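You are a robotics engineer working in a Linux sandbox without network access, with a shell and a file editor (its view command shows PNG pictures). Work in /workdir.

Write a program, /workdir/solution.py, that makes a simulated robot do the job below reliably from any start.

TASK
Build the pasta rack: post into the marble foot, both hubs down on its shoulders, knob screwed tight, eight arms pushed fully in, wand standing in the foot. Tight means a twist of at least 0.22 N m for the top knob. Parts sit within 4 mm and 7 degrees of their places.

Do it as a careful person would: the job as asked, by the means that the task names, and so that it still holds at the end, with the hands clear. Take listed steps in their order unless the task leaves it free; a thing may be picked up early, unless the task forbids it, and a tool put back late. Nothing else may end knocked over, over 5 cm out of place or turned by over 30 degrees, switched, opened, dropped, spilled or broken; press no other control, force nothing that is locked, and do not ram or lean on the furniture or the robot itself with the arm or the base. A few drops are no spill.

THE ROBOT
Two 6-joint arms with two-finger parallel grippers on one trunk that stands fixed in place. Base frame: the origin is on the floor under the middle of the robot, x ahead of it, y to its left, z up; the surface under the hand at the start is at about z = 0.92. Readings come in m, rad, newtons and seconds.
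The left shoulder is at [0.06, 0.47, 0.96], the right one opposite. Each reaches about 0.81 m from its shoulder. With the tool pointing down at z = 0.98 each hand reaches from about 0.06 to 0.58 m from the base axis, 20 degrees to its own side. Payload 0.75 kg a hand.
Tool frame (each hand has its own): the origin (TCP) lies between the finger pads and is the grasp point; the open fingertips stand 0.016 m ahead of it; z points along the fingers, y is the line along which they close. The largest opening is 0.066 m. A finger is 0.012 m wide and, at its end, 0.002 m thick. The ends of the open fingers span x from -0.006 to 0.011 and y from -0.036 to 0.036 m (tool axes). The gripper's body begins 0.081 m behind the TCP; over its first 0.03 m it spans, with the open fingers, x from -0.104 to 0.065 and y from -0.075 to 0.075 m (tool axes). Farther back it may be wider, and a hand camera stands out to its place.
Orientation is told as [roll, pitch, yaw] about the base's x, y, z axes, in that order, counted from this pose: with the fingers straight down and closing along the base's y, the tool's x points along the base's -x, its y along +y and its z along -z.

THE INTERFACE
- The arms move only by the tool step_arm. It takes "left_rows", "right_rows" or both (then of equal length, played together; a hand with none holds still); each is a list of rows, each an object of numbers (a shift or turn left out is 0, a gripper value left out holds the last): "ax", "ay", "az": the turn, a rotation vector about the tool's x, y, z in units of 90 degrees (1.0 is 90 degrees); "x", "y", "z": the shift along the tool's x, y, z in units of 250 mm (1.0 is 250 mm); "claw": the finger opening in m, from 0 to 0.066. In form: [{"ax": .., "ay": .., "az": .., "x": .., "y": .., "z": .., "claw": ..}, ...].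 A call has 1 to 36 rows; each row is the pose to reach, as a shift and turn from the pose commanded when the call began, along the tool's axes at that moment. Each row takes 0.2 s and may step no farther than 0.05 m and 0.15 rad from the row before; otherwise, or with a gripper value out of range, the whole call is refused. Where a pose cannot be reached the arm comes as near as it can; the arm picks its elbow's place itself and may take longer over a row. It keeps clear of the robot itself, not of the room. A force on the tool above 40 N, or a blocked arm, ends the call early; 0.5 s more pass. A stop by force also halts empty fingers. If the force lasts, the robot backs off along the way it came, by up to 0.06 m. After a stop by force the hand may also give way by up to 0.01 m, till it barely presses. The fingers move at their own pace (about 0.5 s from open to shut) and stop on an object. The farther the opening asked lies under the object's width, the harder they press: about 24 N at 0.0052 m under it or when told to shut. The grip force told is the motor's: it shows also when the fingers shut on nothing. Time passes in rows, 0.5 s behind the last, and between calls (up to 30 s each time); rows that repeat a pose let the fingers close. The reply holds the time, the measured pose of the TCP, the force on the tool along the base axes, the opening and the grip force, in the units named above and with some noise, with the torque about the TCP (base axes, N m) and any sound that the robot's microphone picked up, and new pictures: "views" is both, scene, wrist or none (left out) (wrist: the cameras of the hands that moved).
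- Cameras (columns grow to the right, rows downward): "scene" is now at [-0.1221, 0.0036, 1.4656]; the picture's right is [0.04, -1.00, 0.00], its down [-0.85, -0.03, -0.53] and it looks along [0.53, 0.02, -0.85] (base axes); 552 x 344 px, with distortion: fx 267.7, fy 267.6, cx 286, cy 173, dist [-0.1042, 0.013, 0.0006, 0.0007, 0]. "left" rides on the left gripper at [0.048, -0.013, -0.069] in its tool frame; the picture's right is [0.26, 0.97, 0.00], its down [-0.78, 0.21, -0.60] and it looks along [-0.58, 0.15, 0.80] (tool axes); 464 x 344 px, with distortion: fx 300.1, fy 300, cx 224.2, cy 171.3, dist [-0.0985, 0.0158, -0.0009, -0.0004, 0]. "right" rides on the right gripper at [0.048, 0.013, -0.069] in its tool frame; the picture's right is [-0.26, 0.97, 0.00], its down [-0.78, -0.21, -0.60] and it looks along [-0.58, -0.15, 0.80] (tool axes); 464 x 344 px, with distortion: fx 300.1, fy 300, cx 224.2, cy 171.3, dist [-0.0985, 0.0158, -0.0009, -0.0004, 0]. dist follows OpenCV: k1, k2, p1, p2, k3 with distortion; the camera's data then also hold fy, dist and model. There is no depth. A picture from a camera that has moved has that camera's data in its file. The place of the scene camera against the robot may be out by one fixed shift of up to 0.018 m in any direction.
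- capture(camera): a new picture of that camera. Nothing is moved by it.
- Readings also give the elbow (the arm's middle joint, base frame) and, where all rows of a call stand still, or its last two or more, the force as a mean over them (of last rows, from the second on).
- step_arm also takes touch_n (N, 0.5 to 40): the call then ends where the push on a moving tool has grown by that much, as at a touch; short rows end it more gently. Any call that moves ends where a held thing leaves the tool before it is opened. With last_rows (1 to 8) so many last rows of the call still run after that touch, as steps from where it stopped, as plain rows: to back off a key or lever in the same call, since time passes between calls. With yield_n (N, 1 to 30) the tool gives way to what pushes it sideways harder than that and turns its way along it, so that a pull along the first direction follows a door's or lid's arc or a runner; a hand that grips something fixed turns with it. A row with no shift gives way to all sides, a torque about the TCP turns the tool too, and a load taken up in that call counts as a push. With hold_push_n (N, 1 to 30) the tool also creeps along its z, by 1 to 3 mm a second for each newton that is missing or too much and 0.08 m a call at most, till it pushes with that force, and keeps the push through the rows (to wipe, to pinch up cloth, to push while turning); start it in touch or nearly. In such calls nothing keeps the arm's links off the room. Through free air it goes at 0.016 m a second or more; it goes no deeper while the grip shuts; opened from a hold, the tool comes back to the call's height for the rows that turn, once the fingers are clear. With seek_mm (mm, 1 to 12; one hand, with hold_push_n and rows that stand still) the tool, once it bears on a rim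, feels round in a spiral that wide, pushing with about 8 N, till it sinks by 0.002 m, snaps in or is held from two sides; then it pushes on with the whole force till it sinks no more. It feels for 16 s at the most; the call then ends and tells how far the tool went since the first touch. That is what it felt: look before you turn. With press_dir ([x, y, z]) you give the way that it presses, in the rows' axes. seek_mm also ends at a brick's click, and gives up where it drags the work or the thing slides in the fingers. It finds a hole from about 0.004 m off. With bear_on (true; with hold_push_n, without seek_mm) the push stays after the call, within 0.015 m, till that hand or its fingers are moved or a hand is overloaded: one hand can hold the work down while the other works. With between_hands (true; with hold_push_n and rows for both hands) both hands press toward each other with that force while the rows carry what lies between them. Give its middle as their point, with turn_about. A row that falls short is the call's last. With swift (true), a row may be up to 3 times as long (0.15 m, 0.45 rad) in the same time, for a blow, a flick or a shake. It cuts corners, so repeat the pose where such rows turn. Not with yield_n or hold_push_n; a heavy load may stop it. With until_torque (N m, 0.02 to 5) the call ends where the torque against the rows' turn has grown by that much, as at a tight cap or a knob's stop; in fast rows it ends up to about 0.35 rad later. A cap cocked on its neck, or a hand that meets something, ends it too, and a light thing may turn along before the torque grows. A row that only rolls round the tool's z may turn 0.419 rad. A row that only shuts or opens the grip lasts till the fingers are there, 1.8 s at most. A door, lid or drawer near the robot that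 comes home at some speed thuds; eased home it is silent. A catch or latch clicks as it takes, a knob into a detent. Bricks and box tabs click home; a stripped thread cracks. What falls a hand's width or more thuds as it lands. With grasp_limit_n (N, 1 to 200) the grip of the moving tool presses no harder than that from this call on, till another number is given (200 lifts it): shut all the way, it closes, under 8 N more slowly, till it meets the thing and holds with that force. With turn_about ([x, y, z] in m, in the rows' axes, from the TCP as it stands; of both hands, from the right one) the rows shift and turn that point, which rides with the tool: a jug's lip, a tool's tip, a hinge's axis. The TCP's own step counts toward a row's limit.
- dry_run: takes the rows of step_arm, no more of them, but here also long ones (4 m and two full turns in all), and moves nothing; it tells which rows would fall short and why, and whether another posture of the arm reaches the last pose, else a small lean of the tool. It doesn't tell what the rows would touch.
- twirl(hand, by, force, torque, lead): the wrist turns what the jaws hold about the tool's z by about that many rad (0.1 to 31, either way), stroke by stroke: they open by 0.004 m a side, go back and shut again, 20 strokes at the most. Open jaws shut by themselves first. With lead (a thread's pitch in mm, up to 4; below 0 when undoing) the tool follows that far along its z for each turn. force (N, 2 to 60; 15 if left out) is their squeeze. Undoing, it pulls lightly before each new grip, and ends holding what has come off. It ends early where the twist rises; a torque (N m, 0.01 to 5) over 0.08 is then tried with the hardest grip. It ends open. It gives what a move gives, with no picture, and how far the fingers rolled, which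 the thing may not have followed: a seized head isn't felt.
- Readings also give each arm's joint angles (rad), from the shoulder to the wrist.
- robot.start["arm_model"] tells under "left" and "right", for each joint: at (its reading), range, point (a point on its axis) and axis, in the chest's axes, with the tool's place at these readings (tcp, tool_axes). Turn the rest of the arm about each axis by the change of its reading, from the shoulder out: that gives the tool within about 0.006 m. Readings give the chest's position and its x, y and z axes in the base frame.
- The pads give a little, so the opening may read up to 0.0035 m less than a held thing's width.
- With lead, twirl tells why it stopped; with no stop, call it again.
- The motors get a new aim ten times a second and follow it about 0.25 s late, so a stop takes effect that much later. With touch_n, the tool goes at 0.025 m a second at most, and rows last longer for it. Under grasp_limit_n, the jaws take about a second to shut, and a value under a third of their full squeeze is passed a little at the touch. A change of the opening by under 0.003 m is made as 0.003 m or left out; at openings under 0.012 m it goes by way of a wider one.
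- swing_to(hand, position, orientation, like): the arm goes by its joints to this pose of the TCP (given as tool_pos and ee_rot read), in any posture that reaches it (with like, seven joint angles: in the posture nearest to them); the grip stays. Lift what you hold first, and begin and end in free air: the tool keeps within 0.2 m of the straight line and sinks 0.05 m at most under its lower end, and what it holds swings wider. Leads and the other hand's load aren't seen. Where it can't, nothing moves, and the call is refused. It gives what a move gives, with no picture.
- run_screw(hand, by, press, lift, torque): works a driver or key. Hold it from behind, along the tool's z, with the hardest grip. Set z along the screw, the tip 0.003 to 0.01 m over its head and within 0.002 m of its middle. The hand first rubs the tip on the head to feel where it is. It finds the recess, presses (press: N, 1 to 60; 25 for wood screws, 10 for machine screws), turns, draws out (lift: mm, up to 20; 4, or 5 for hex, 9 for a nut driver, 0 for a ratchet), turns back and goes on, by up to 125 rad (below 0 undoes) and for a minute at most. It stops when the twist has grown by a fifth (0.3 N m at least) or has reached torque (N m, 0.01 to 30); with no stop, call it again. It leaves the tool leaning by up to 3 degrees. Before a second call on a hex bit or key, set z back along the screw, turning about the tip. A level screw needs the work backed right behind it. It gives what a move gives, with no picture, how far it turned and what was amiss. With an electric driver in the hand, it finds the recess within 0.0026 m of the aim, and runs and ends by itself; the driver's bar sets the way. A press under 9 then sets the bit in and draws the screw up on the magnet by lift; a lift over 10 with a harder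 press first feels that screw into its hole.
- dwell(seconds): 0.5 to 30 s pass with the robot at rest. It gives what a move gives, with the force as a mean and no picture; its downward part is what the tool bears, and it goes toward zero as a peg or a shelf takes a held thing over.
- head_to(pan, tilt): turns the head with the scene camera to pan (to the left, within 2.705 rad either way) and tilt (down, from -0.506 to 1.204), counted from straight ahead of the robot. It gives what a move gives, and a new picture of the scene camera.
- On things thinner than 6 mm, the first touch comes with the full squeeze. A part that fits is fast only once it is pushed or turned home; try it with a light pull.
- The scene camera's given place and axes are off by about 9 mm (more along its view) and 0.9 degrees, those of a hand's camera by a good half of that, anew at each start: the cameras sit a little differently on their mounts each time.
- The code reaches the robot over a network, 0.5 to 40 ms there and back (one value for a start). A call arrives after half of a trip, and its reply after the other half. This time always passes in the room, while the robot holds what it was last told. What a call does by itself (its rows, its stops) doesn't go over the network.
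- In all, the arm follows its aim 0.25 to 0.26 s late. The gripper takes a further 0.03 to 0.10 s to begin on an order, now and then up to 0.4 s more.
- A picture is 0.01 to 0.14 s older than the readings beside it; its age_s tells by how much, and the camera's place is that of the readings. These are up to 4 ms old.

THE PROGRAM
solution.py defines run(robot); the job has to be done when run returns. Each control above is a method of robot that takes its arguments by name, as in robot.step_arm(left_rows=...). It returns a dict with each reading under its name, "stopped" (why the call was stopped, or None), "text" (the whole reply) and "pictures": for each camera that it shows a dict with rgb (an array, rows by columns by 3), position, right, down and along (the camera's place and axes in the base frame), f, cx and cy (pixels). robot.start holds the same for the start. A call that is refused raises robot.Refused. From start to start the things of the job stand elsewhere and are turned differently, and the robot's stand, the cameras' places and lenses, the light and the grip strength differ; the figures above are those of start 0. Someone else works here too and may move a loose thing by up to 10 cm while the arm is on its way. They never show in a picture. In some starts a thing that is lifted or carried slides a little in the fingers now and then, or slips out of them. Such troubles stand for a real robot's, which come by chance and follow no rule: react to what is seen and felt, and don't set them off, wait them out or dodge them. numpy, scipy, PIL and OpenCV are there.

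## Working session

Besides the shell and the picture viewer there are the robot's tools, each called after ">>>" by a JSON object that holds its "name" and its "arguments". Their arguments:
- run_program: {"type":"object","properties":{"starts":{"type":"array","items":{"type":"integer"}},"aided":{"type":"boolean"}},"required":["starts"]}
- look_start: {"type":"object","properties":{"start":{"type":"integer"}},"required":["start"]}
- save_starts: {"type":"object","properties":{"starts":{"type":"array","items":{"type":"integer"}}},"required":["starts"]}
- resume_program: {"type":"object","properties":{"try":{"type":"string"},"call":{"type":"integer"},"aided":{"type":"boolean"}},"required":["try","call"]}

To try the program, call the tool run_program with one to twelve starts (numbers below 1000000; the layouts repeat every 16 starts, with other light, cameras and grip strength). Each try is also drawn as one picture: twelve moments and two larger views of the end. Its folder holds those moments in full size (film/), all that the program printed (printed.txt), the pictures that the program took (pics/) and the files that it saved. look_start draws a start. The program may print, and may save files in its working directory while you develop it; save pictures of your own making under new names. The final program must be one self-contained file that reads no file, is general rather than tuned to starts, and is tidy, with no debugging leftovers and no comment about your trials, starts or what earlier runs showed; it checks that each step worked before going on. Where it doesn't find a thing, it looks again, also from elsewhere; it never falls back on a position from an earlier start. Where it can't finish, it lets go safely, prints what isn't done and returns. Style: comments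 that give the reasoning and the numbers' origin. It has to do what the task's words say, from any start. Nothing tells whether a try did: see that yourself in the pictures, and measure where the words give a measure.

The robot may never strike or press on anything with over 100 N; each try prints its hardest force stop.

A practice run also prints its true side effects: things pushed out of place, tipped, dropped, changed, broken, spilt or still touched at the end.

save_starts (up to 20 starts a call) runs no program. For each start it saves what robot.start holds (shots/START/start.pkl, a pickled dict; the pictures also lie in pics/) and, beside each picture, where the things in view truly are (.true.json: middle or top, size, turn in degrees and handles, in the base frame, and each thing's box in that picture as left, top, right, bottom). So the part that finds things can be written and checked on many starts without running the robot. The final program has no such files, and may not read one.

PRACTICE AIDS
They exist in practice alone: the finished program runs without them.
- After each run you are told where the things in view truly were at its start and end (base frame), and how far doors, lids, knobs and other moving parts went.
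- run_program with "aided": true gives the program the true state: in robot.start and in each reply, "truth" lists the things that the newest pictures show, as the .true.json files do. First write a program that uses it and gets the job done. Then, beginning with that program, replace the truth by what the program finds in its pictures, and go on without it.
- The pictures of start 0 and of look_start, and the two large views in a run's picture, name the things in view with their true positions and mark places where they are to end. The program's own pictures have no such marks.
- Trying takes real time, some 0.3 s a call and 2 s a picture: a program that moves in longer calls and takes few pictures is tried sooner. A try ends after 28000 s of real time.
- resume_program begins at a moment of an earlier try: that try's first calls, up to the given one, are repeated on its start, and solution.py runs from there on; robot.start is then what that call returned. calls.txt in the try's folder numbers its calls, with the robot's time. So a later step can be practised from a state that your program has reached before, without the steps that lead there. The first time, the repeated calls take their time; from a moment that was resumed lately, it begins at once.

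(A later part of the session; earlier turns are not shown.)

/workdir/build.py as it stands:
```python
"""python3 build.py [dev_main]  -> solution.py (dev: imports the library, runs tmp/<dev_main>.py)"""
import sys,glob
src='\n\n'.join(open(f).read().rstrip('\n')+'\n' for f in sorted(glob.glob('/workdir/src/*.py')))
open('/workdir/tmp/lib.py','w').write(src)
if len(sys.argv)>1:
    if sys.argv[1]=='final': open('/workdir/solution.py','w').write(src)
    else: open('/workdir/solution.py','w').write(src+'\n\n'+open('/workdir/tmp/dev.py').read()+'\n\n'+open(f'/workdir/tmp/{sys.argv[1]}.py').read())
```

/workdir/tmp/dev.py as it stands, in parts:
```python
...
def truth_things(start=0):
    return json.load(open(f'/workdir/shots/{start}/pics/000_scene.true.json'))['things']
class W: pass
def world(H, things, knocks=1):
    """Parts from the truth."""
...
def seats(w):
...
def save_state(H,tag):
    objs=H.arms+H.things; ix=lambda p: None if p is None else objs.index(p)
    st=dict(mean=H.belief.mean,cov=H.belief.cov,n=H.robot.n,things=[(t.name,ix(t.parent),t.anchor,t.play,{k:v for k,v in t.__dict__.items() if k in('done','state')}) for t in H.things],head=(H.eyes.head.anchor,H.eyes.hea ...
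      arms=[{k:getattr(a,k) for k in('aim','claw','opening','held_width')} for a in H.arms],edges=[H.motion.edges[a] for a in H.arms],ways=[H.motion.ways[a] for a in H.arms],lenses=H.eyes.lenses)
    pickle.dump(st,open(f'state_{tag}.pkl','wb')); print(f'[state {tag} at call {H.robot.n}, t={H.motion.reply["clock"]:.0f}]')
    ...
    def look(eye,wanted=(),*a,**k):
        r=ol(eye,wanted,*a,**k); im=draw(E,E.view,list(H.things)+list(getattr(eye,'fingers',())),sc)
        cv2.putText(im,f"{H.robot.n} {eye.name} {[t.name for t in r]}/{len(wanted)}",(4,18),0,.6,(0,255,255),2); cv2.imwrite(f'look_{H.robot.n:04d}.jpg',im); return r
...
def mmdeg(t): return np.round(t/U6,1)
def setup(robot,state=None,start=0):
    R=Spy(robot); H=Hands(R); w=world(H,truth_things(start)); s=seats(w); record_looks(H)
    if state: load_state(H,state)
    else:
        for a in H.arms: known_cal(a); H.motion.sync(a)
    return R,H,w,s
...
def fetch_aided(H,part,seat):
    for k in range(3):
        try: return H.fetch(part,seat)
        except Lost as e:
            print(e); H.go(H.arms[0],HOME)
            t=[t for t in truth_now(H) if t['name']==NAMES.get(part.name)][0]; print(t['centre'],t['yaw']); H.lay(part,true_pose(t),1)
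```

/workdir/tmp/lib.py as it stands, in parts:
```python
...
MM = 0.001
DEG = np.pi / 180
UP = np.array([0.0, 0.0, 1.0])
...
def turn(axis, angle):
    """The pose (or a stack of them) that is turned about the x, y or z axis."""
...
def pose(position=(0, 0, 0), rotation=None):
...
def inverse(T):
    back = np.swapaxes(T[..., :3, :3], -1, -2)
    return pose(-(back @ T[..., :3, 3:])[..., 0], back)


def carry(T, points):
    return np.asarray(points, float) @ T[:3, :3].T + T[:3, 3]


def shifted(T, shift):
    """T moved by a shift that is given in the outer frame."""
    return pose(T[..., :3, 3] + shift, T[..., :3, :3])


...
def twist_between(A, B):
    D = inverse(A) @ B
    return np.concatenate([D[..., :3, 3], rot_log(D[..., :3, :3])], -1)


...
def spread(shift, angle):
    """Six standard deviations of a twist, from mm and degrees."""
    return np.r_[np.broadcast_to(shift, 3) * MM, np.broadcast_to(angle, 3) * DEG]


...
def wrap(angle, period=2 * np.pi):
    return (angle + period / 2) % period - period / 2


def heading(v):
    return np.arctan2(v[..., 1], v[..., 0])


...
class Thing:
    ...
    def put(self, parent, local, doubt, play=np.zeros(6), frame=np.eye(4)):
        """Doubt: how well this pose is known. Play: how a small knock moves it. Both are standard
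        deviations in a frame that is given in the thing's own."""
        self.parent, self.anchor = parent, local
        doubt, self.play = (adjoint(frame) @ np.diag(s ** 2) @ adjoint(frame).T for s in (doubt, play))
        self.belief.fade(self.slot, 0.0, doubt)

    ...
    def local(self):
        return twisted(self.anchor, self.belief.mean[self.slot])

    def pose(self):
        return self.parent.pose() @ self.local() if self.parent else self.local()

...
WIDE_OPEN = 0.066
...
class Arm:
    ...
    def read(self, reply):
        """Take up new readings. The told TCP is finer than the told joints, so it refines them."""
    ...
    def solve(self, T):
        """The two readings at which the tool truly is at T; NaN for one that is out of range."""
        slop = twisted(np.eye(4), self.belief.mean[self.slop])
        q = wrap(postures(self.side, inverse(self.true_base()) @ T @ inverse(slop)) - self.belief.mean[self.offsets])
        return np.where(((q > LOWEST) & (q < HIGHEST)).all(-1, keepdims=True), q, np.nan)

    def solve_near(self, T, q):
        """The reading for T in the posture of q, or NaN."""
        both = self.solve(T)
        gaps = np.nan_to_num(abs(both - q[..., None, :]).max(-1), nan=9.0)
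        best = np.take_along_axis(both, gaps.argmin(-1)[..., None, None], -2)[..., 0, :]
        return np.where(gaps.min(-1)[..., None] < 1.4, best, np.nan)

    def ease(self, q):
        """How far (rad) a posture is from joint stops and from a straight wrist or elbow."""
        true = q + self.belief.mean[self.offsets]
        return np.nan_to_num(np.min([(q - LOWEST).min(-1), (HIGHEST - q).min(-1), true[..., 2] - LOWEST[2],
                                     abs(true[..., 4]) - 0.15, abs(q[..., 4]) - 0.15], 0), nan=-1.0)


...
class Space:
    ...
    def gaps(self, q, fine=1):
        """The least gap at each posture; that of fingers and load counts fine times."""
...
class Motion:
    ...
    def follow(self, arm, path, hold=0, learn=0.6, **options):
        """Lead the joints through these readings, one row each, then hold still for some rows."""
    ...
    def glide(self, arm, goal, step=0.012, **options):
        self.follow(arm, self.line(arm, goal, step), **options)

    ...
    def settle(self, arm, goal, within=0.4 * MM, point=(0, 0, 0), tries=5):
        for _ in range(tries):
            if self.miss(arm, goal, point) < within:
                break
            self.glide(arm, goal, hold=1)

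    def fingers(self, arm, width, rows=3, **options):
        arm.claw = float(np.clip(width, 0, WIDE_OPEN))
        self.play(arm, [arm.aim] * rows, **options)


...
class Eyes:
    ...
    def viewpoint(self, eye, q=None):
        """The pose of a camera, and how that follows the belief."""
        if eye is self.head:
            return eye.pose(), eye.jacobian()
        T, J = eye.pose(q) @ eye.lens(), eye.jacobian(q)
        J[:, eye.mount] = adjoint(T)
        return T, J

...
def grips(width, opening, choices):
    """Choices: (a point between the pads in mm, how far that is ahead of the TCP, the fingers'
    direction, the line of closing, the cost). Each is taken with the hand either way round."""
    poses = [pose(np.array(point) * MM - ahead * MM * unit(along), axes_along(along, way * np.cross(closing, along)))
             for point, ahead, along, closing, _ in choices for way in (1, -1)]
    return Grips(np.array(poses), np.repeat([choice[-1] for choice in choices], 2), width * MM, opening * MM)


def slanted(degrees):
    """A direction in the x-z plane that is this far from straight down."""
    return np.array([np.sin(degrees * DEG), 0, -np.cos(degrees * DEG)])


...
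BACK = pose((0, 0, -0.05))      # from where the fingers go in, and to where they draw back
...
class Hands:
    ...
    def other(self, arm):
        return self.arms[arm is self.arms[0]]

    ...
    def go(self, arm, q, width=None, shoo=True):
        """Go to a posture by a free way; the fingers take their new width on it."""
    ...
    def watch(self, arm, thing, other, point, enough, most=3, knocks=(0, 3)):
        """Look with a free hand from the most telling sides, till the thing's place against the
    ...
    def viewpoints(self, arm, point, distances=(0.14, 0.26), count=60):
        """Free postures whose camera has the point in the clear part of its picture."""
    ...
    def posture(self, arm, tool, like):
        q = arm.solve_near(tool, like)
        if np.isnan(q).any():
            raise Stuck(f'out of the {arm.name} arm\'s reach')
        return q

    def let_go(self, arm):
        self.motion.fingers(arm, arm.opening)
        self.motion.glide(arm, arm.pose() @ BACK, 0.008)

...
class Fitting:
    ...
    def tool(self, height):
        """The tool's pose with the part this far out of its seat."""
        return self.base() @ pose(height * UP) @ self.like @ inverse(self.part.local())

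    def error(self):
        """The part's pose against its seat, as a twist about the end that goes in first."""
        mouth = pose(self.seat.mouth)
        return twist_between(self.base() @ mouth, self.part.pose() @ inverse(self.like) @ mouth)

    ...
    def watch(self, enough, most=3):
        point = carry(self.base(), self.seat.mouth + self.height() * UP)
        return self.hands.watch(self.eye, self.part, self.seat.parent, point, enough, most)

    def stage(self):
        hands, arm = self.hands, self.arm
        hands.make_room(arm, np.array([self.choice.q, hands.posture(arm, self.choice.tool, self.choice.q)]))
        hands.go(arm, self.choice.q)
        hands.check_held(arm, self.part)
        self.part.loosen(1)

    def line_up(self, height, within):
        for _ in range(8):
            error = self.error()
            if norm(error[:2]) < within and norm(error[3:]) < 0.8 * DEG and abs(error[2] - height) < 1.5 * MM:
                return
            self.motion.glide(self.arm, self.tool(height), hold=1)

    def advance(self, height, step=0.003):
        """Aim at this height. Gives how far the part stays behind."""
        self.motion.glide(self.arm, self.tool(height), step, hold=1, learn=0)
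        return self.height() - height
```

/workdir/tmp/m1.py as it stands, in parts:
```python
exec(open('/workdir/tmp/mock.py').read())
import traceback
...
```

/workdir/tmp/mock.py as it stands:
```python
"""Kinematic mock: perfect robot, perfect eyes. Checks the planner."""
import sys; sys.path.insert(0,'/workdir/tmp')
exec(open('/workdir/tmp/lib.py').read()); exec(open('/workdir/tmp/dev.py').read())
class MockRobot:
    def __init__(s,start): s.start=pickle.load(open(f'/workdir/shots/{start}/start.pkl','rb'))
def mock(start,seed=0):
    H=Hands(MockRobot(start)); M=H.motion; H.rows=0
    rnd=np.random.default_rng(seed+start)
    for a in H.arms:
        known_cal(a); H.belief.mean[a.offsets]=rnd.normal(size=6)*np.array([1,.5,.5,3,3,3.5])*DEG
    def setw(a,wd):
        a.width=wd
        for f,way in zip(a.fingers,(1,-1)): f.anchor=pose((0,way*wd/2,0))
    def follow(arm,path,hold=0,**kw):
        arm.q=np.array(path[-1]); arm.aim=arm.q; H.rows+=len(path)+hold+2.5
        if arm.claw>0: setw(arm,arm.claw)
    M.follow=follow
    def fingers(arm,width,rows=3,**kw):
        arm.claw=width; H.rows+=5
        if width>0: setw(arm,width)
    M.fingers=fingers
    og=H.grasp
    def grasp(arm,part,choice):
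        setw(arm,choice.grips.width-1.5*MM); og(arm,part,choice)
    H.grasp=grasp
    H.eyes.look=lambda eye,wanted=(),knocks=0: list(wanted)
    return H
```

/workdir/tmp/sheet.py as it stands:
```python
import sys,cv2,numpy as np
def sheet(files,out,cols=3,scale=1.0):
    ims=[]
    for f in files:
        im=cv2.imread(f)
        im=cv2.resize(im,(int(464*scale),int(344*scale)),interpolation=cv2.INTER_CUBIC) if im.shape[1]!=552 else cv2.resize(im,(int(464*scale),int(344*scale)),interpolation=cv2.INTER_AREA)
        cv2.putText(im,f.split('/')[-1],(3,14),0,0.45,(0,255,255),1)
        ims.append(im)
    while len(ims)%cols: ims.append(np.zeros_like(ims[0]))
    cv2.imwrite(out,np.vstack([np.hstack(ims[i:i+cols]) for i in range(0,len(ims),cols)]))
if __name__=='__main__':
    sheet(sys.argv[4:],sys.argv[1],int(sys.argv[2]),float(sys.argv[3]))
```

>>> {"name": "resume_program", "arguments": {"try": "010_start0", "call": 54, "aided": true}}

```text
start 0: the program ran to its end; ended at 318 s after 138 calls; force stops 0; side effects: none; picture: runs/011_start0/film.png
truly, at the start (base frame, m): marble foot middle [0.381, 0.0, 0.937], turned 16.0 degrees; rack post middle [0.311, 0.324, 0.933], turned 93.0 degrees; pale hub middle [0.433, 0.272, 0.935], turned 66.0 degrees; dark hub middle [0.415, 0.155, 0.935], turned -67.0 degrees; rack arm middle [0.354, -0.142, 0.941], turned 12.0 degrees; rack arm middle [0.36, -0.175, 0.941], turned 12.0 degrees; rack arm middle [0.367, -0.207, 0.941], turned 12.0 degrees; rack arm middle [0.373, -0.239, 0.941], turned 12.0 degrees; rack arm middle [0.38, -0.272, 0.941], turned 12.0 degrees; rack arm middle [0.387, -0.304, 0.941], turned 12.0 degrees; rack arm middle [0.393, -0.336, 0.941], turned 12.0 degrees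; rack arm middle [0.4, -0.369, 0.941], turned 12.0 degrees; red wand middle [0.399, -0.402, 0.941], turned -78.0 degrees; top knob middle [0.378, 0.397, 0.939], turned 126.0 degrees; notched rest middle [0.38, -0.273, 0.93], turned -78.0 degrees; water jug middle [0.62, -0.32, 1.0], turned -90.0 degrees
truly, at the end (base frame, m): marble foot middle [0.381, 0.0, 0.937], turned 16.0 degrees; rack post middle [0.381, 0.0, 1.091], turned 106.0 degrees; pale hub middle [0.381, 0.0, 1.162], turned 106.0 degrees; dark hub middle [0.381, 0.0, 1.227], turned -29.0 degrees; rack arm middle [0.354, -0.142, 0.941], turned 12.0 degrees; rack arm middle [0.36, -0.175, 0.941], turned 12.0 degrees; rack arm middle [0.367, -0.207, 0.941], turned 12.0 degrees; rack arm middle [0.373, -0.239, 0.941], turned 12.0 degrees; rack arm middle [0.38, -0.272, 0.941], turned 12.0 degrees; rack arm middle [0.387, -0.304, 0.941], turned 12.0 degrees; top knob middle [0.378, 0.397, 0.939], turned 126.0 degrees; notched rest middle [0.38, -0.273, 0.93], turned -78.0 degrees; walnut middle [0.58, 0.12, 0.951], turned -168.0 degrees; pasta dough middle [0.6, 0.05, 0.952], turned -90.0 degrees; strawberry middle [0.642, -0.03, 0.949], turned 174.0 degrees; walnut middle [0.64, 0.12, 0.951], turned -176.0 degrees
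truly, parts that move: kitchen scale tare button slides from 0 (shut) to 2 (open) mm: -0 at the start, -0 to -0 on the way, -0 at the end
.2  0.  -0.1] [-4.2 -8.8 -6. ]
  width 0.0292 24.2
held right 0.0292 24.1 78
[state p0 at call 78, t=127]
seen ['pale hub', 'post'] [  1.2   0.8 109.7  -0.6   0.8   0.4]
gate [  0.   -0.3 110.4  -0.3   0.   -0. ] [ -2.3 -11.4  -6.5]
-2 2.8 [ -0.1  -0.  108.8   0.3  -0.   -0. ] [ 4.5 11.3  3.8] 0.0292
-7 -0.6 [  0.1   1.2 100.4   0.    0.1   0.2] [ 2.3 13.2  3.6] 0.0292
gate [-0.1  0.4 96.8 -0.2  0.1  0.1] [-0.5  3.4  3.5]
seen ['pale hub', 'post'] [ 0.2  1.1 96.1 -0.3  0.1  0.2]
[ 0.2 -0.2 97.2 -0.1 -0.1 -0. ] [0.  0.8 3.3]
-2 -0.8 [ 0.2  0.8 91.2  0.1  0.   0.2] [ 1.8 12.   1.4] 0.0292
-7 -0.4 [ 0.2  0.8 86.6  0.2  0.2  0.2] [ 3.2 13.   3.5] 0.0292
gate [-0.3  0.1 68.5 -0.1  0.2 -0. ] [ -0.8 -10.8  -5. ]
seen ['pale hub', 'post'] [-0.4  0.3 69.5 -0.   0.   0. ]
[-0.  -0.1 69.1  0.2  0.1 -0. ] [0.  3.1 3.9]
-2 0.5 [ 0.3  0.7 63.5  0.2  0.1 -0. ] [0.2 1.5 4.7] 0.0292
-7 -0.6 [ 0.1  0.2 57.4  0.   0.3  0. ] [ 1.9 12.4  2. ] 0.0292
50.0 0.2 [ 0.5 -0.1 50.2 -0.1  0.1  0. ] [1.2 1.1 3.6] 0.0292
38.0 0.1 [-0.4  0.2 38.1  0.   0.2 -0.1] [1.4 1.4 3.3] 0.0292
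26.0 -0.2 [-0.3  0.2 25.8  0.   0.2 -0.1] [0.2 1.5 2.5] 0.0292
14.0 0.2 [ 0.2 -0.3 14.2  0.   0.1 -0.3] [0.8 1.3 1.8] 0.0292
2.0 -1.0 [-0.2  0.3  1.   0.2  0.2  0. ] [-0.2  1.1  1.9] 0.0292
0.0 0.7 [-0.2  0.3  0.7  0.   0.1  0.1] [0.2 2.4 3.7] 0.0292
-5.0 5.5 [-0.1 -0.3  0.5  0.  -0.6  0. ] [1.4 2.8 6.3] 0.0292
[-0.3 -0.   0.1 -0.1 -0.2  0.1]
[state p1 at call 134, t=212]
grasp at 141 [ 0.4 -0.7 -0.5 -0.1 -0.1  0.1] [ 1.4 -0.5  3.5]
  width 0.0634 24.5
grasp at 150 [-0.6  0.1  0.4 -0.2 -0.1  0. ] [ -1.6 -12.3  -2.7]
  width 0.0292 23.7
held right 0.0292 23.9 153
[state d0 at call 153, t=250]
seen ['post', 'dark hub'] [-0.2  1.2 49.9 -0.1  0.7  0.7]
gate [-0.7  0.  47.5  0.2 -0.3 -0.2] [-0.8 -0.1  1.2]
-2 -0.3 [-0.4  0.5 40.7  0.4  0.   0.2] [ 2.7 14.7  3.3] 0.0292
-7 -0.6 [-0.   0.2 35.4  0.3  0.   0.1] [0.2 2.8 3.4] 0.0292
gate [ 0.   0.2 31.1  0.2  0.1  0. ] [0.6 2.2 4.2]
seen ['post', 'dark hub'] [ 0.4  0.2 29.4  0.2  0.2  0. ]
[ 0.   0.1 32.7  0.  -0.2  0. ] [0.6 1.6 3.2]
-2 -0.4 [ 0.   0.3 26.6 -0.   0.2  0. ] [ 3.  12.7  4. ] 0.0292
-7 1.4 [ 0.1  0.  23.4  0.   0.2 -0. ] [ 2.4 11.   2.5] 0.0292
14.0 1.8 [-0.1  0.  15.8  0.   0.1 -0. ] [ 3.4 12.3  2.6] 0.0292
2.0 -0.0 [ 1.1  0.2  2.  -0.2  0.   0.3] [-0.4  3.9  3.6] 0.0292
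0.0 0.3 [ 1.2  0.1  0.3 -0.4  0.2  0.3] [1.4 1.9 5.4] 0.0292
-5.0 5.2 [ 0.8  0.4  0.2 -1.  -0.3  0.2] [2.6 6.1 8.7] 0.0292
[-0.1  0.   0.1 -0.4  0.3  0.1]
[state d1 at call 192, t=318]
```

View /workdir/runs/011_start0/film.png

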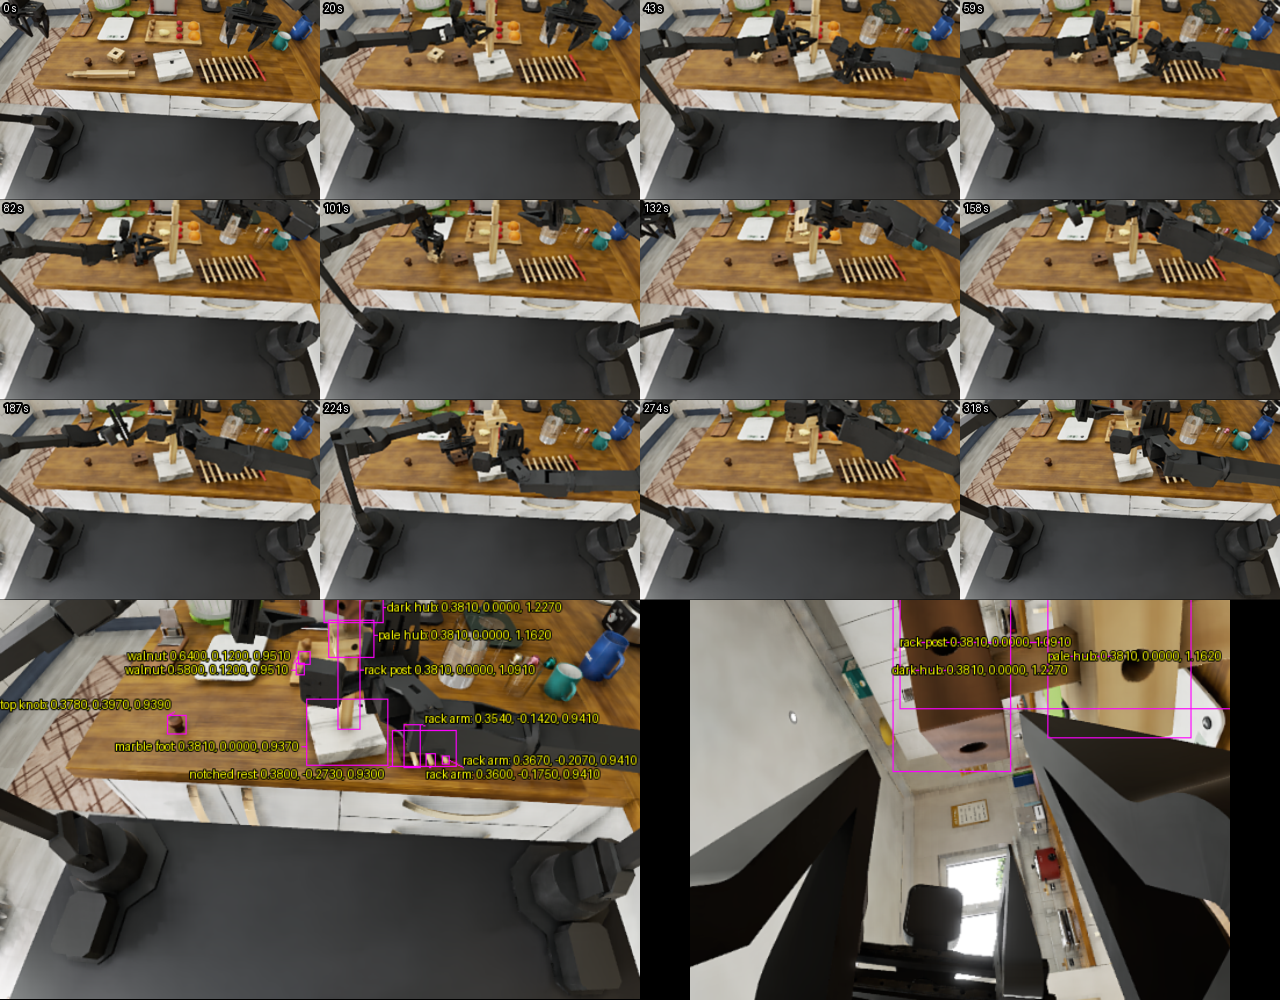

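```bash
cd /workdir && head -12 runs/011_start0/printed.txt; tail -2 runs/011_start0/calls.txt; python3 tmp/sheet.py tmp/s1.png 4 0.85 runs/011_start0/look_*.jpg; ls runs/011_start0/look_* | wc -l
```

```text
grasp at 67 [-0.2 -0.7  0.6 -0.   0.1 -0. ] [ 4.4 -2.9 -3.7]
  width 0.0634 23.9
grasp at 75 [ 0.3 -0.7  0.3 -0.2  0.  -0.1] [-4.2 -8.8 -6. ]
  width 0.0292 24.2
held right 0.0292 24.1 78
[state p0 at call 78, t=127]
seen ['pale hub', 'post'] [  1.2   0.8 109.7  -0.6   0.8   0.4]
gate [  0.   -0.3 110.4  -0.3   0.   -0. ] [ -2.3 -11.4  -6.5]
-2 2.8 [ -0.1  -0.  108.8   0.3  -0.   -0. ] [ 4.5 11.3  3.8] 0.0292
-7 -0.6 [  0.1   1.2 100.4   0.    0.1   0.2] [ 2.3 13.2  3.6] 0.0292
gate [-0.1  0.4 96.8 -0.2  0.1  0.1] [-0.5  3.4  3.5]
seen ['pale hub', 'post'] [ 0.2  1.1 96.1 -0.3  0.1  0.2]
191 318.2 s step_arm
192 318.3 s capture
21
```

View /workdir/tmp/s1.png

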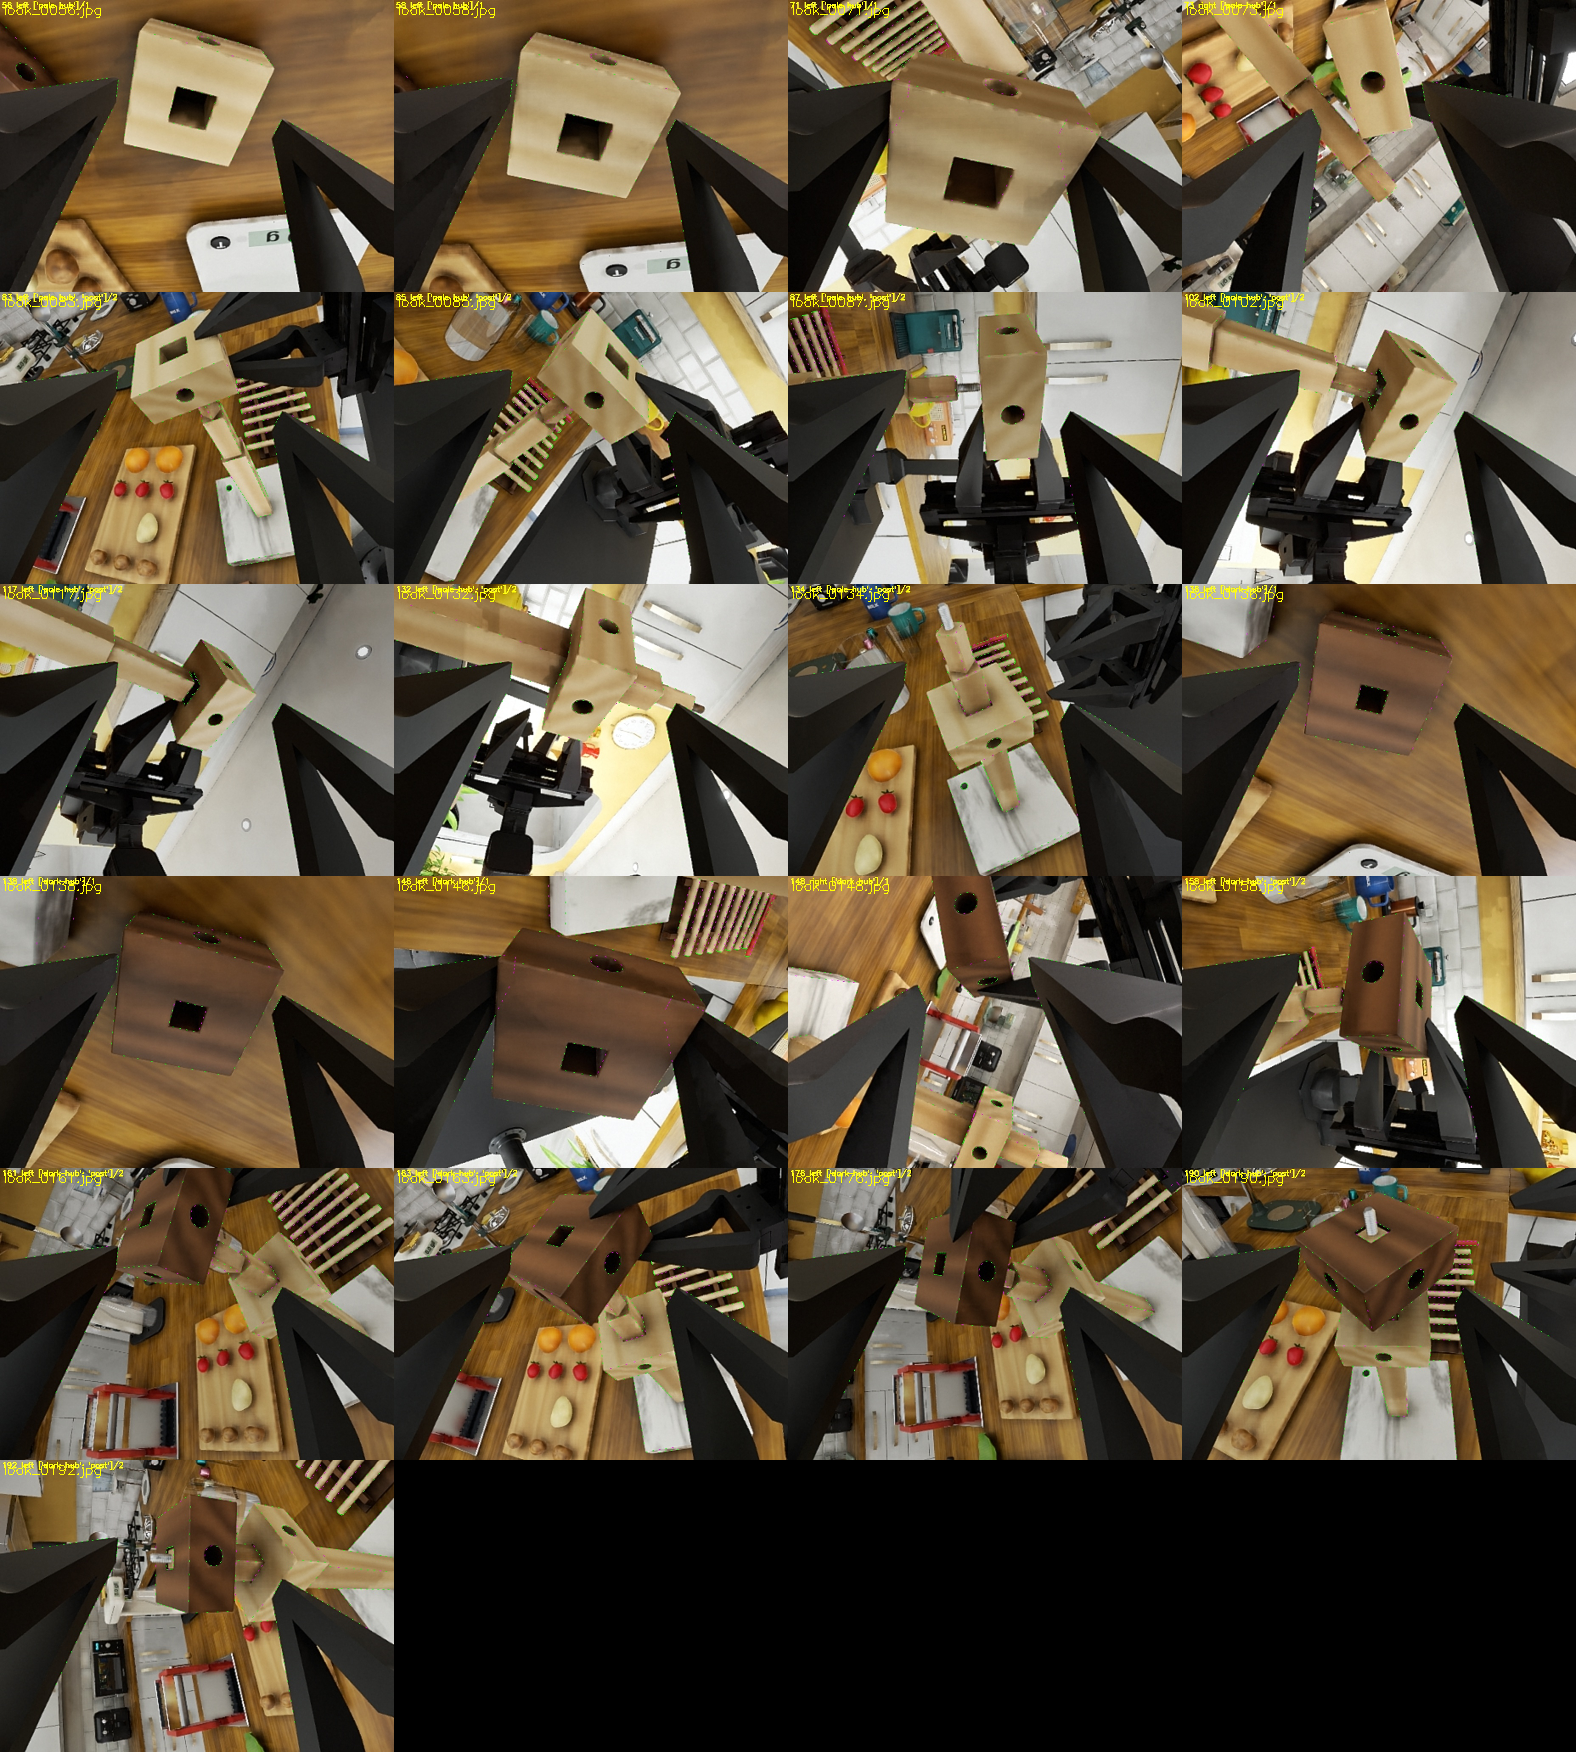

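```bash
cd /workdir && cat > src/j_screwing.py <<'E'
# ---------------------------------------------------------------------------------------------
# Screwing the knob on. No hand reaches over the post's top, so it is turned from the side, in
# strokes: the hand swings round the post, opens and swings back.
# ---------------------------------------------------------------------------------------------

class Screwing:
    STEP = 4 * DEG

    def __init__(self, hands, knob, seat):
        self.hands, self.motion, self.knob, self.seat = hands, hands.motion, knob, seat

    def arc(self, arm, grip, heights):
        """The longest clockwise swing with this grip: the angles and the postures along it."""
        angles = -np.arange(0, 2 * np.pi, self.STEP)
        space = self.hands.space(arm, self.knob.grips[0].opening, (), without=[self.knob], alone=True)
        tools = self.seat.parent.pose() @ self.seat.local @ turn('z', angles) @ grip
        q = np.array([arm.solve(shifted(tools, h * UP)) for h in heights])
        fine = (arm.ease(q) > 0.08).all(0)
        fine[fine] = space.gaps(q[0][fine], fine=3) > 0.012
        best = []
        for wrist, first in zip(*np.nonzero((fine & ~np.roll(fine, 1, 0)).T)):
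            run = [first]
            while fine[(run[-1] + 1) % len(angles), wrist] and abs(q[0, (run[-1] + 1) % len(angles), wrist] - q[0, run[-1], wrist]).max() < 0.25:
                run.append((run[-1] + 1) % len(angles))
            if len(run) > len(best):
                best = [(angles[first] - k * self.STEP, q[0, i, wrist]) for k, i in enumerate(run)]
        return best
E
cat > tmp/m2.py <<'E'
exec(open('/workdir/tmp/mock.py').read())
for st in range(0,16,2):
    H=mock(st); w=world(H,truth_things(st)); s=seats(w)
    for part,seat in((w.post,s.post),(w.pale,s.pale),(w.dark,s.dark),(w.knob,s.knob)):
        part.put(seat.parent,seat.local,spread(0.3,0.3),spread(0.3,0.3))
    S=Screwing(H,w.knob,s.knob)
    G=grips(33.5,50,[((0,0,27),4,slanted(a),(0,1,0),0) for a in (60,70,80,90,100,110)])
    print(st,w.foot.pose()[:2,3],[[4*len(S.arc(a,g,[0,0.013])) for g in G.poses] for a in H.arms])
E
python3 build.py; python3 tmp/m2.py
```

```text
0 [0.38 0.  ] [[56, 20, 88, 40, 52, 52, 0, 56, 0, 0, 0, 0], [60, 24, 92, 40, 48, 48, 0, 52, 0, 0, 0, 0]]
2 [ 0.43 -0.03] [[0, 0, 44, 20, 36, 36, 0, 40, 0, 0, 0, 0], [56, 20, 88, 40, 52, 52, 0, 52, 0, 0, 0, 0]]
4 [0.38 0.  ] [[60, 24, 92, 40, 48, 48, 0, 52, 0, 0, 0, 0], [60, 24, 92, 44, 52, 52, 0, 56, 0, 0, 0, 0]]
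6 [0.42 0.  ] [[32, 12, 72, 32, 44, 44, 0, 48, 0, 0, 0, 0], [32, 8, 76, 32, 44, 44, 0, 48, 0, 0, 0, 0]]
8 [0.4  0.01] [[56, 20, 88, 40, 52, 52, 0, 52, 0, 0, 0, 0], [36, 12, 76, 32, 48, 48, 0, 48, 0, 0, 0, 0]]
10 [ 0.43 -0.03] [[0, 0, 48, 16, 40, 36, 0, 40, 0, 0, 0, 0], [52, 20, 84, 36, 48, 48, 0, 48, 0, 0, 0, 0]]
12 [ 0.46 -0.02] [[0, 0, 28, 8, 68, 32, 0, 36, 0, 0, 0, 0], [8, 0, 68, 32, 40, 40, 0, 44, 0, 0, 0, 0]]
14 [ 0.41 -0.04] [[0, 0, 48, 24, 40, 40, 0, 40, 0, 0, 0, 0], [76, 32, 100, 44, 52, 52, 0, 56, 0, 0, 0, 0]]
```

```bash
cd /workdir && cat > tmp/x3.py <<'E'
def run(robot):
    R,H,w,s=setup(robot,'/workdir/runs/011_start0/state_d1.pkl')
    part,seat=w.knob,s.knob
    c=fetch_aided(H,part,seat); print('held',c.arm.name,c.arm.width,c.arm.grip,R.n, part.local())
    save_state(H,'k0')
    F=Fitting(H,part,seat,c); F.stage(); 
    # see the underside
    q=H.viewpoints(F.eye,carry(part.pose(),(0,0,0)),(0.13,0.16),400); zs=np.array([H.eyes.viewpoint(F.eye,x)[0][2,3] for x in q]); H.go(F.eye,q[zs.argmin()],WIDE_OPEN); H.eyes.look(F.eye,[part])
    F.motion.glide(F.arm,F.tool(seat.gates[0]+6*MM))
    print('seen',[t.name for t in F.watch(0.3*MM)],mmdeg(F.error()))
    g=seat.gates[0]
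    F.line_up(g+3*MM,0.4*MM); print('gate',mmdeg(F.error()),F.arm.force)
    for h in(12,9,6,3,0,-3):
        lag=F.advance(h*MM); print(h,round(lag/MM,1),mmdeg(F.error()),F.arm.force,F.arm.width)
        if lag>4*MM: break
    H.eyes.look(F.eye,[part]); print(mmdeg(F.error()))
    save_state(H,'k1')
E
python3 build.py x3
```

```text
(no output)
```

>>> {"name": "resume_program", "arguments": {"try": "011_start0", "call": 192, "aided": true}}

```text
start 0: the program ran to its end; ended at 373 s after 31 calls; force stops 0; side effects: pr knob is still touched; picture: runs/012_start0/film.png
truly, at the start (base frame, m): marble foot middle [0.381, 0.0, 0.937], turned 16.0 degrees; rack post middle [0.311, 0.324, 0.933], turned 93.0 degrees; pale hub middle [0.433, 0.272, 0.935], turned 66.0 degrees; dark hub middle [0.415, 0.155, 0.935], turned -67.0 degrees; rack arm middle [0.354, -0.142, 0.941], turned 12.0 degrees; rack arm middle [0.36, -0.175, 0.941], turned 12.0 degrees; rack arm middle [0.367, -0.207, 0.941], turned 12.0 degrees; rack arm middle [0.373, -0.239, 0.941], turned 12.0 degrees; rack arm middle [0.38, -0.272, 0.941], turned 12.0 degrees; rack arm middle [0.387, -0.304, 0.941], turned 12.0 degrees; rack arm middle [0.393, -0.336, 0.941], turned 12.0 degrees; rack arm middle [0.4, -0.369, 0.941], turned 12.0 degrees; red wand middle [0.399, -0.402, 0.941], turned -78.0 degrees; top knob middle [0.378, 0.397, 0.939], turned 126.0 degrees; notched rest middle [0.38, -0.273, 0.93], turned -78.0 degrees; water jug middle [0.62, -0.32, 1.0], turned -90.0 degrees
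truly, at the end (base frame, m): marble foot middle [0.381, 0.0, 0.937], turned 16.0 degrees; rack post middle [0.381, 0.001, 1.091], turned 106.0 degrees; pale hub middle [0.381, 0.001, 1.162], turned 105.0 degrees; dark hub middle [0.381, 0.001, 1.227], turned -29.0 degrees; rack arm middle [0.354, -0.142, 0.941], turned 12.0 degrees; rack arm middle [0.36, -0.175, 0.941], turned 12.0 degrees; rack arm middle [0.367, -0.207, 0.941], turned 12.0 degrees; rack arm middle [0.373, -0.239, 0.941], turned 12.0 degrees; rack arm middle [0.38, -0.272, 0.941], turned 12.0 degrees; rack arm middle [0.387, -0.304, 0.941], turned 12.0 degrees; rack arm middle [0.393, -0.336, 0.941], turned 12.0 degrees; rack arm middle [0.4, -0.369, 0.941], turned 12.0 degrees; red wand middle [0.399, -0.402, 0.941], turned -78.0 degrees; top knob middle [0.381, 0.001, 1.267], turned 31.0 degrees; strawberry middle [0.58, -0.03, 0.949], turned -178.0 degrees; pasta dough middle [0.6, 0.05, 0.952], turned -90.0 degrees
truly, parts that move: kitchen scale tare button slides from 0 (shut) to 2 (open) mm: -0 at the start, -0 to -0 on the way, -0 at the end
held left 0.0304 24.2 198 [[-0.    0.5  -0.87  0.02]
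 [ 1.   -0.    0.   -0.  ]
 [ 0.   -0.87 -0.5   0.02]
 [ 0.    0.    0.    1.  ]]
[state k0 at call 198, t=331]
seen ['knob', 'post'] [-1.1 -0.1 17.1  0.5 -0.  -0. ]
gate [-1.  -0.6 14.3  0.5  0.1 -0.4] [ -8.3  10.3 -11.4]
12 2.0 [ 0.7  0.4 14.  -0.3 -0.2  0.1] [  8.2 -11.3   9.8] 0.0302
9 2.5 [ 0.5  0.5 11.5 -0.4 -0.2  0.1] [  9.8 -11.8  10.6] 0.0302
6 1.6 [ 0.5  0.5  7.6 -0.4 -0.   0.1] [  8.7 -11.7  11. ] 0.0302
3 3.6 [ 0.4  0.6  6.6 -0.6 -0.1  0.2] [  9.3 -11.5  10.7] 0.0302
0 6.4 [ 0.   1.4  6.4 -0.8 -0.1  0.2] [  9.2 -10.6  10.7] 0.0302
[ 0.   1.8  6.6 -0.9 -0.1  0.2]
[state k1 at call 223, t=373]
```

```bash
cd /workdir && cat runs/012_start0/printed.txt; python3 tmp/sheet.py tmp/s1.png 3 1.3 runs/012_start0/look_*.jpg
```

```text
held left 0.0304 24.2 198 [[-0.    0.5  -0.87  0.02]
 [ 1.   -0.    0.   -0.  ]
 [ 0.   -0.87 -0.5   0.02]
 [ 0.    0.    0.    1.  ]]
[state k0 at call 198, t=331]
seen ['knob', 'post'] [-1.1 -0.1 17.1  0.5 -0.  -0. ]
gate [-1.  -0.6 14.3  0.5  0.1 -0.4] [ -8.3  10.3 -11.4]
12 2.0 [ 0.7  0.4 14.  -0.3 -0.2  0.1] [  8.2 -11.3   9.8] 0.0302
9 2.5 [ 0.5  0.5 11.5 -0.4 -0.2  0.1] [  9.8 -11.8  10.6] 0.0302
6 1.6 [ 0.5  0.5  7.6 -0.4 -0.   0.1] [  8.7 -11.7  11. ] 0.0302
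3 3.6 [ 0.4  0.6  6.6 -0.6 -0.1  0.2] [  9.3 -11.5  10.7] 0.0302
0 6.4 [ 0.   1.4  6.4 -0.8 -0.1  0.2] [  9.2 -10.6  10.7] 0.0302
[ 0.   1.8  6.6 -0.9 -0.1  0.2]
[state k1 at call 223, t=373]
```

View /workdir/tmp/s1.png

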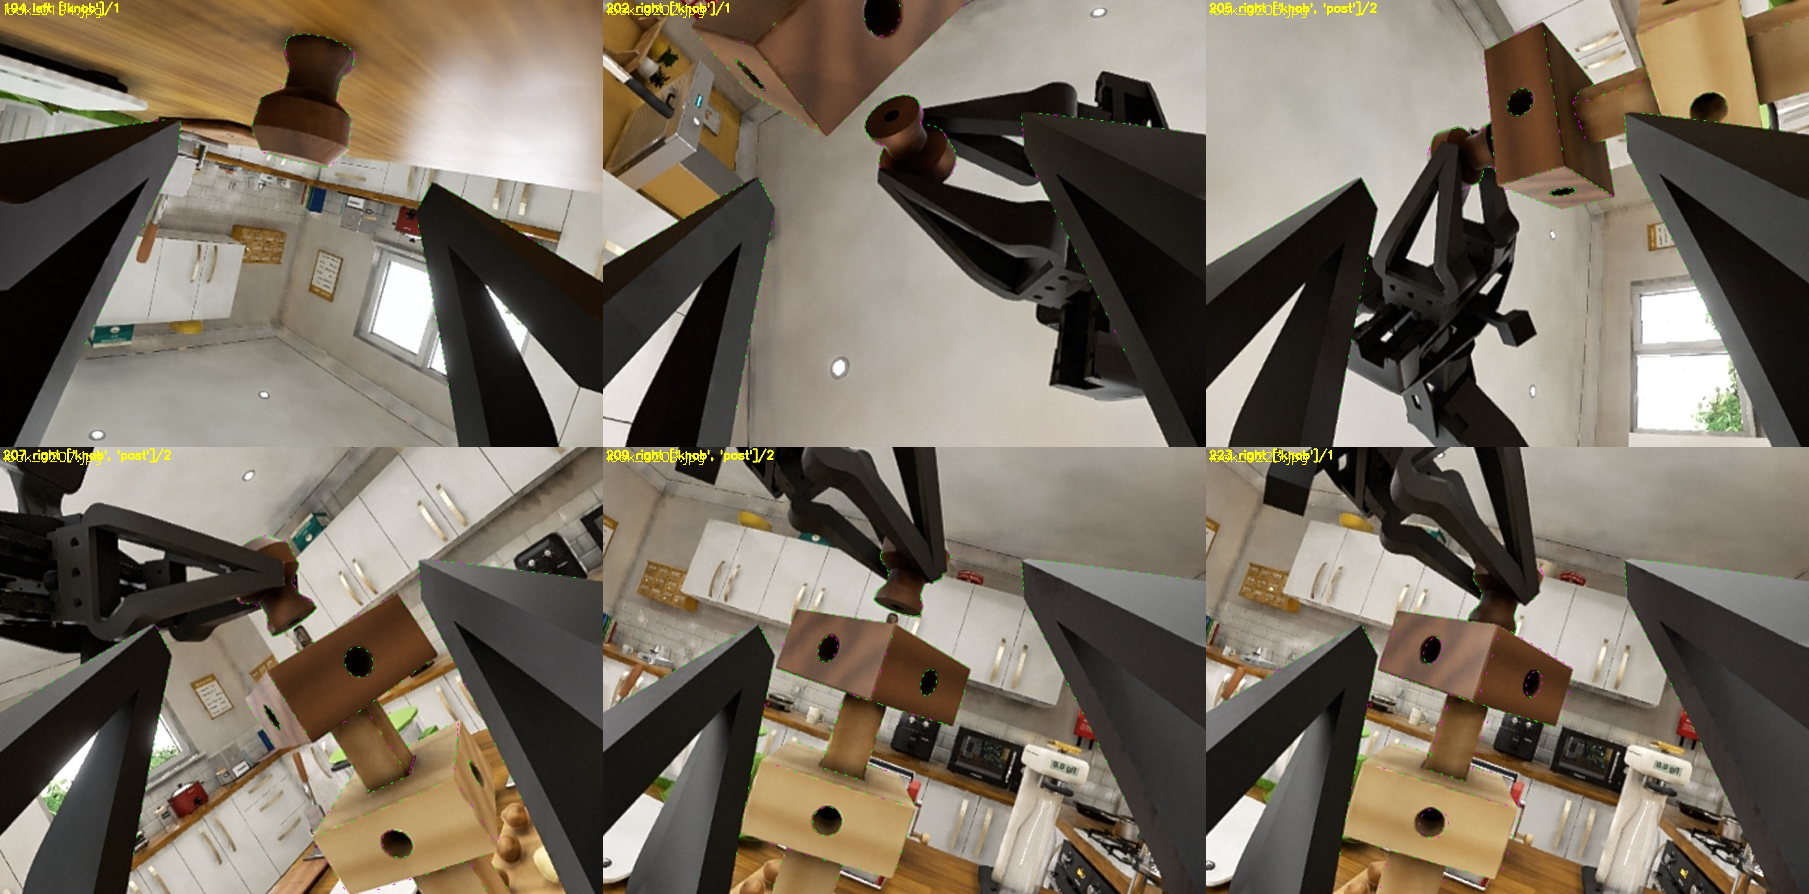

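```bash
cd /workdir && cat > tmp/x3.py <<'E'
def run(robot):
    R,H,w,s=setup(robot,'/workdir/runs/012_start0/state_k1.pkl')
    part,seat=w.knob,s.knob; arm=part.parent; M=H.motion; S=Screwing(H,part,seat)
    base=seat.parent.pose()@seat.local
    def swing(grip,angles,h,**kw):
        path=[arm.q]
        for a in angles: path.append(arm.solve_near(shifted(base@turn('z',a)@grip,h*UP),path[-1]))
        assert not np.isnan(path).any()
        M.follow(arm,path[1:],**kw)
    def state(grip):
        K=inverse(base)@arm.pose()@inverse(grip); return heading(K[:3,0]),K[:3,3]
    grip=inverse(part.local()); a0,p=state(grip)
    arc=S.arc(arm,grip,[0.003]); print(a0/DEG,arc[0][0]/DEG,arc[-1][0]/DEG)
    span=(a0-arc[-1][0])%(2*np.pi)
    swing(grip,np.linspace(a0,a0-span,12)[1:],0.003,hold=2,learn=0); print('first',span/DEG,state(grip),arm.moment)
    M.glide(arm,shifted(base@turn('z',a0-span)@grip,state(grip)[1][2]*UP),learn=0)
    part.put(seat.parent,seat.local@pose(0.006*UP),spread((.3,.3,1),(.5,.5,.1)),spread((.1,.1,1),.1)); H.let_go(arm)
    eye=H.other(arm)
    print(H.eyes.look(eye,[part]),mmdeg(twist_between(seat.local,part.local())))
    grip=grips(33.5,50,[((0,0,27),4,slanted(70),(0,1,0),0)]).poses[0]
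    arc=S.arc(arm,grip,[0,0.006]); A=np.array([a for a,q in arc]); h=0.006; print(len(A))
    H.go(arm,H.posture(arm,shifted(base@turn('z',A[0])@grip,h*UP)@BACK,arc[0][1]),0.05,shoo=False)
    M.glide(arm,shifted(base@turn('z',A[0])@grip,h*UP))
    save_state(H,'k2')
    for k in range(30):
        M.settle(arm,shifted(base@turn('z',A[0])@grip,h*UP),1.2*MM,tries=3)
        M.fingers(arm,0,4); a1,p1=state(grip); m1=arm.moment[2]; wd=arm.width
        swing(grip,A[1:],h-0.001,hold=2,learn=0); a2,p2=state(grip); m2=arm.moment[2]; w2=arm.width
        M.fingers(arm,0.046,3); a3,p3=state(grip); m3=arm.moment[2]
        swing(grip,A[::-2].tolist()[1:]+[A[0]],h,hold=1)
        H.eyes.look(eye,[part],(1,3)); h=twist_between(seat.local,part.local())[2]
        print(k,'lag',round(wrap(a2-A[-1])/DEG,1),round(wrap(a3-A[-1])/DEG,1),p1*1e3,p2*1e3,m1,m2,m3,wd,w2,'h',round(h*1e3,2),R.n)
        if h<0.5*MM and k>3:
            S.n=getattr(S,'n',0)+1
            if S.n>3: break
E
python3 build.py x3
```

```text
(no output)
```

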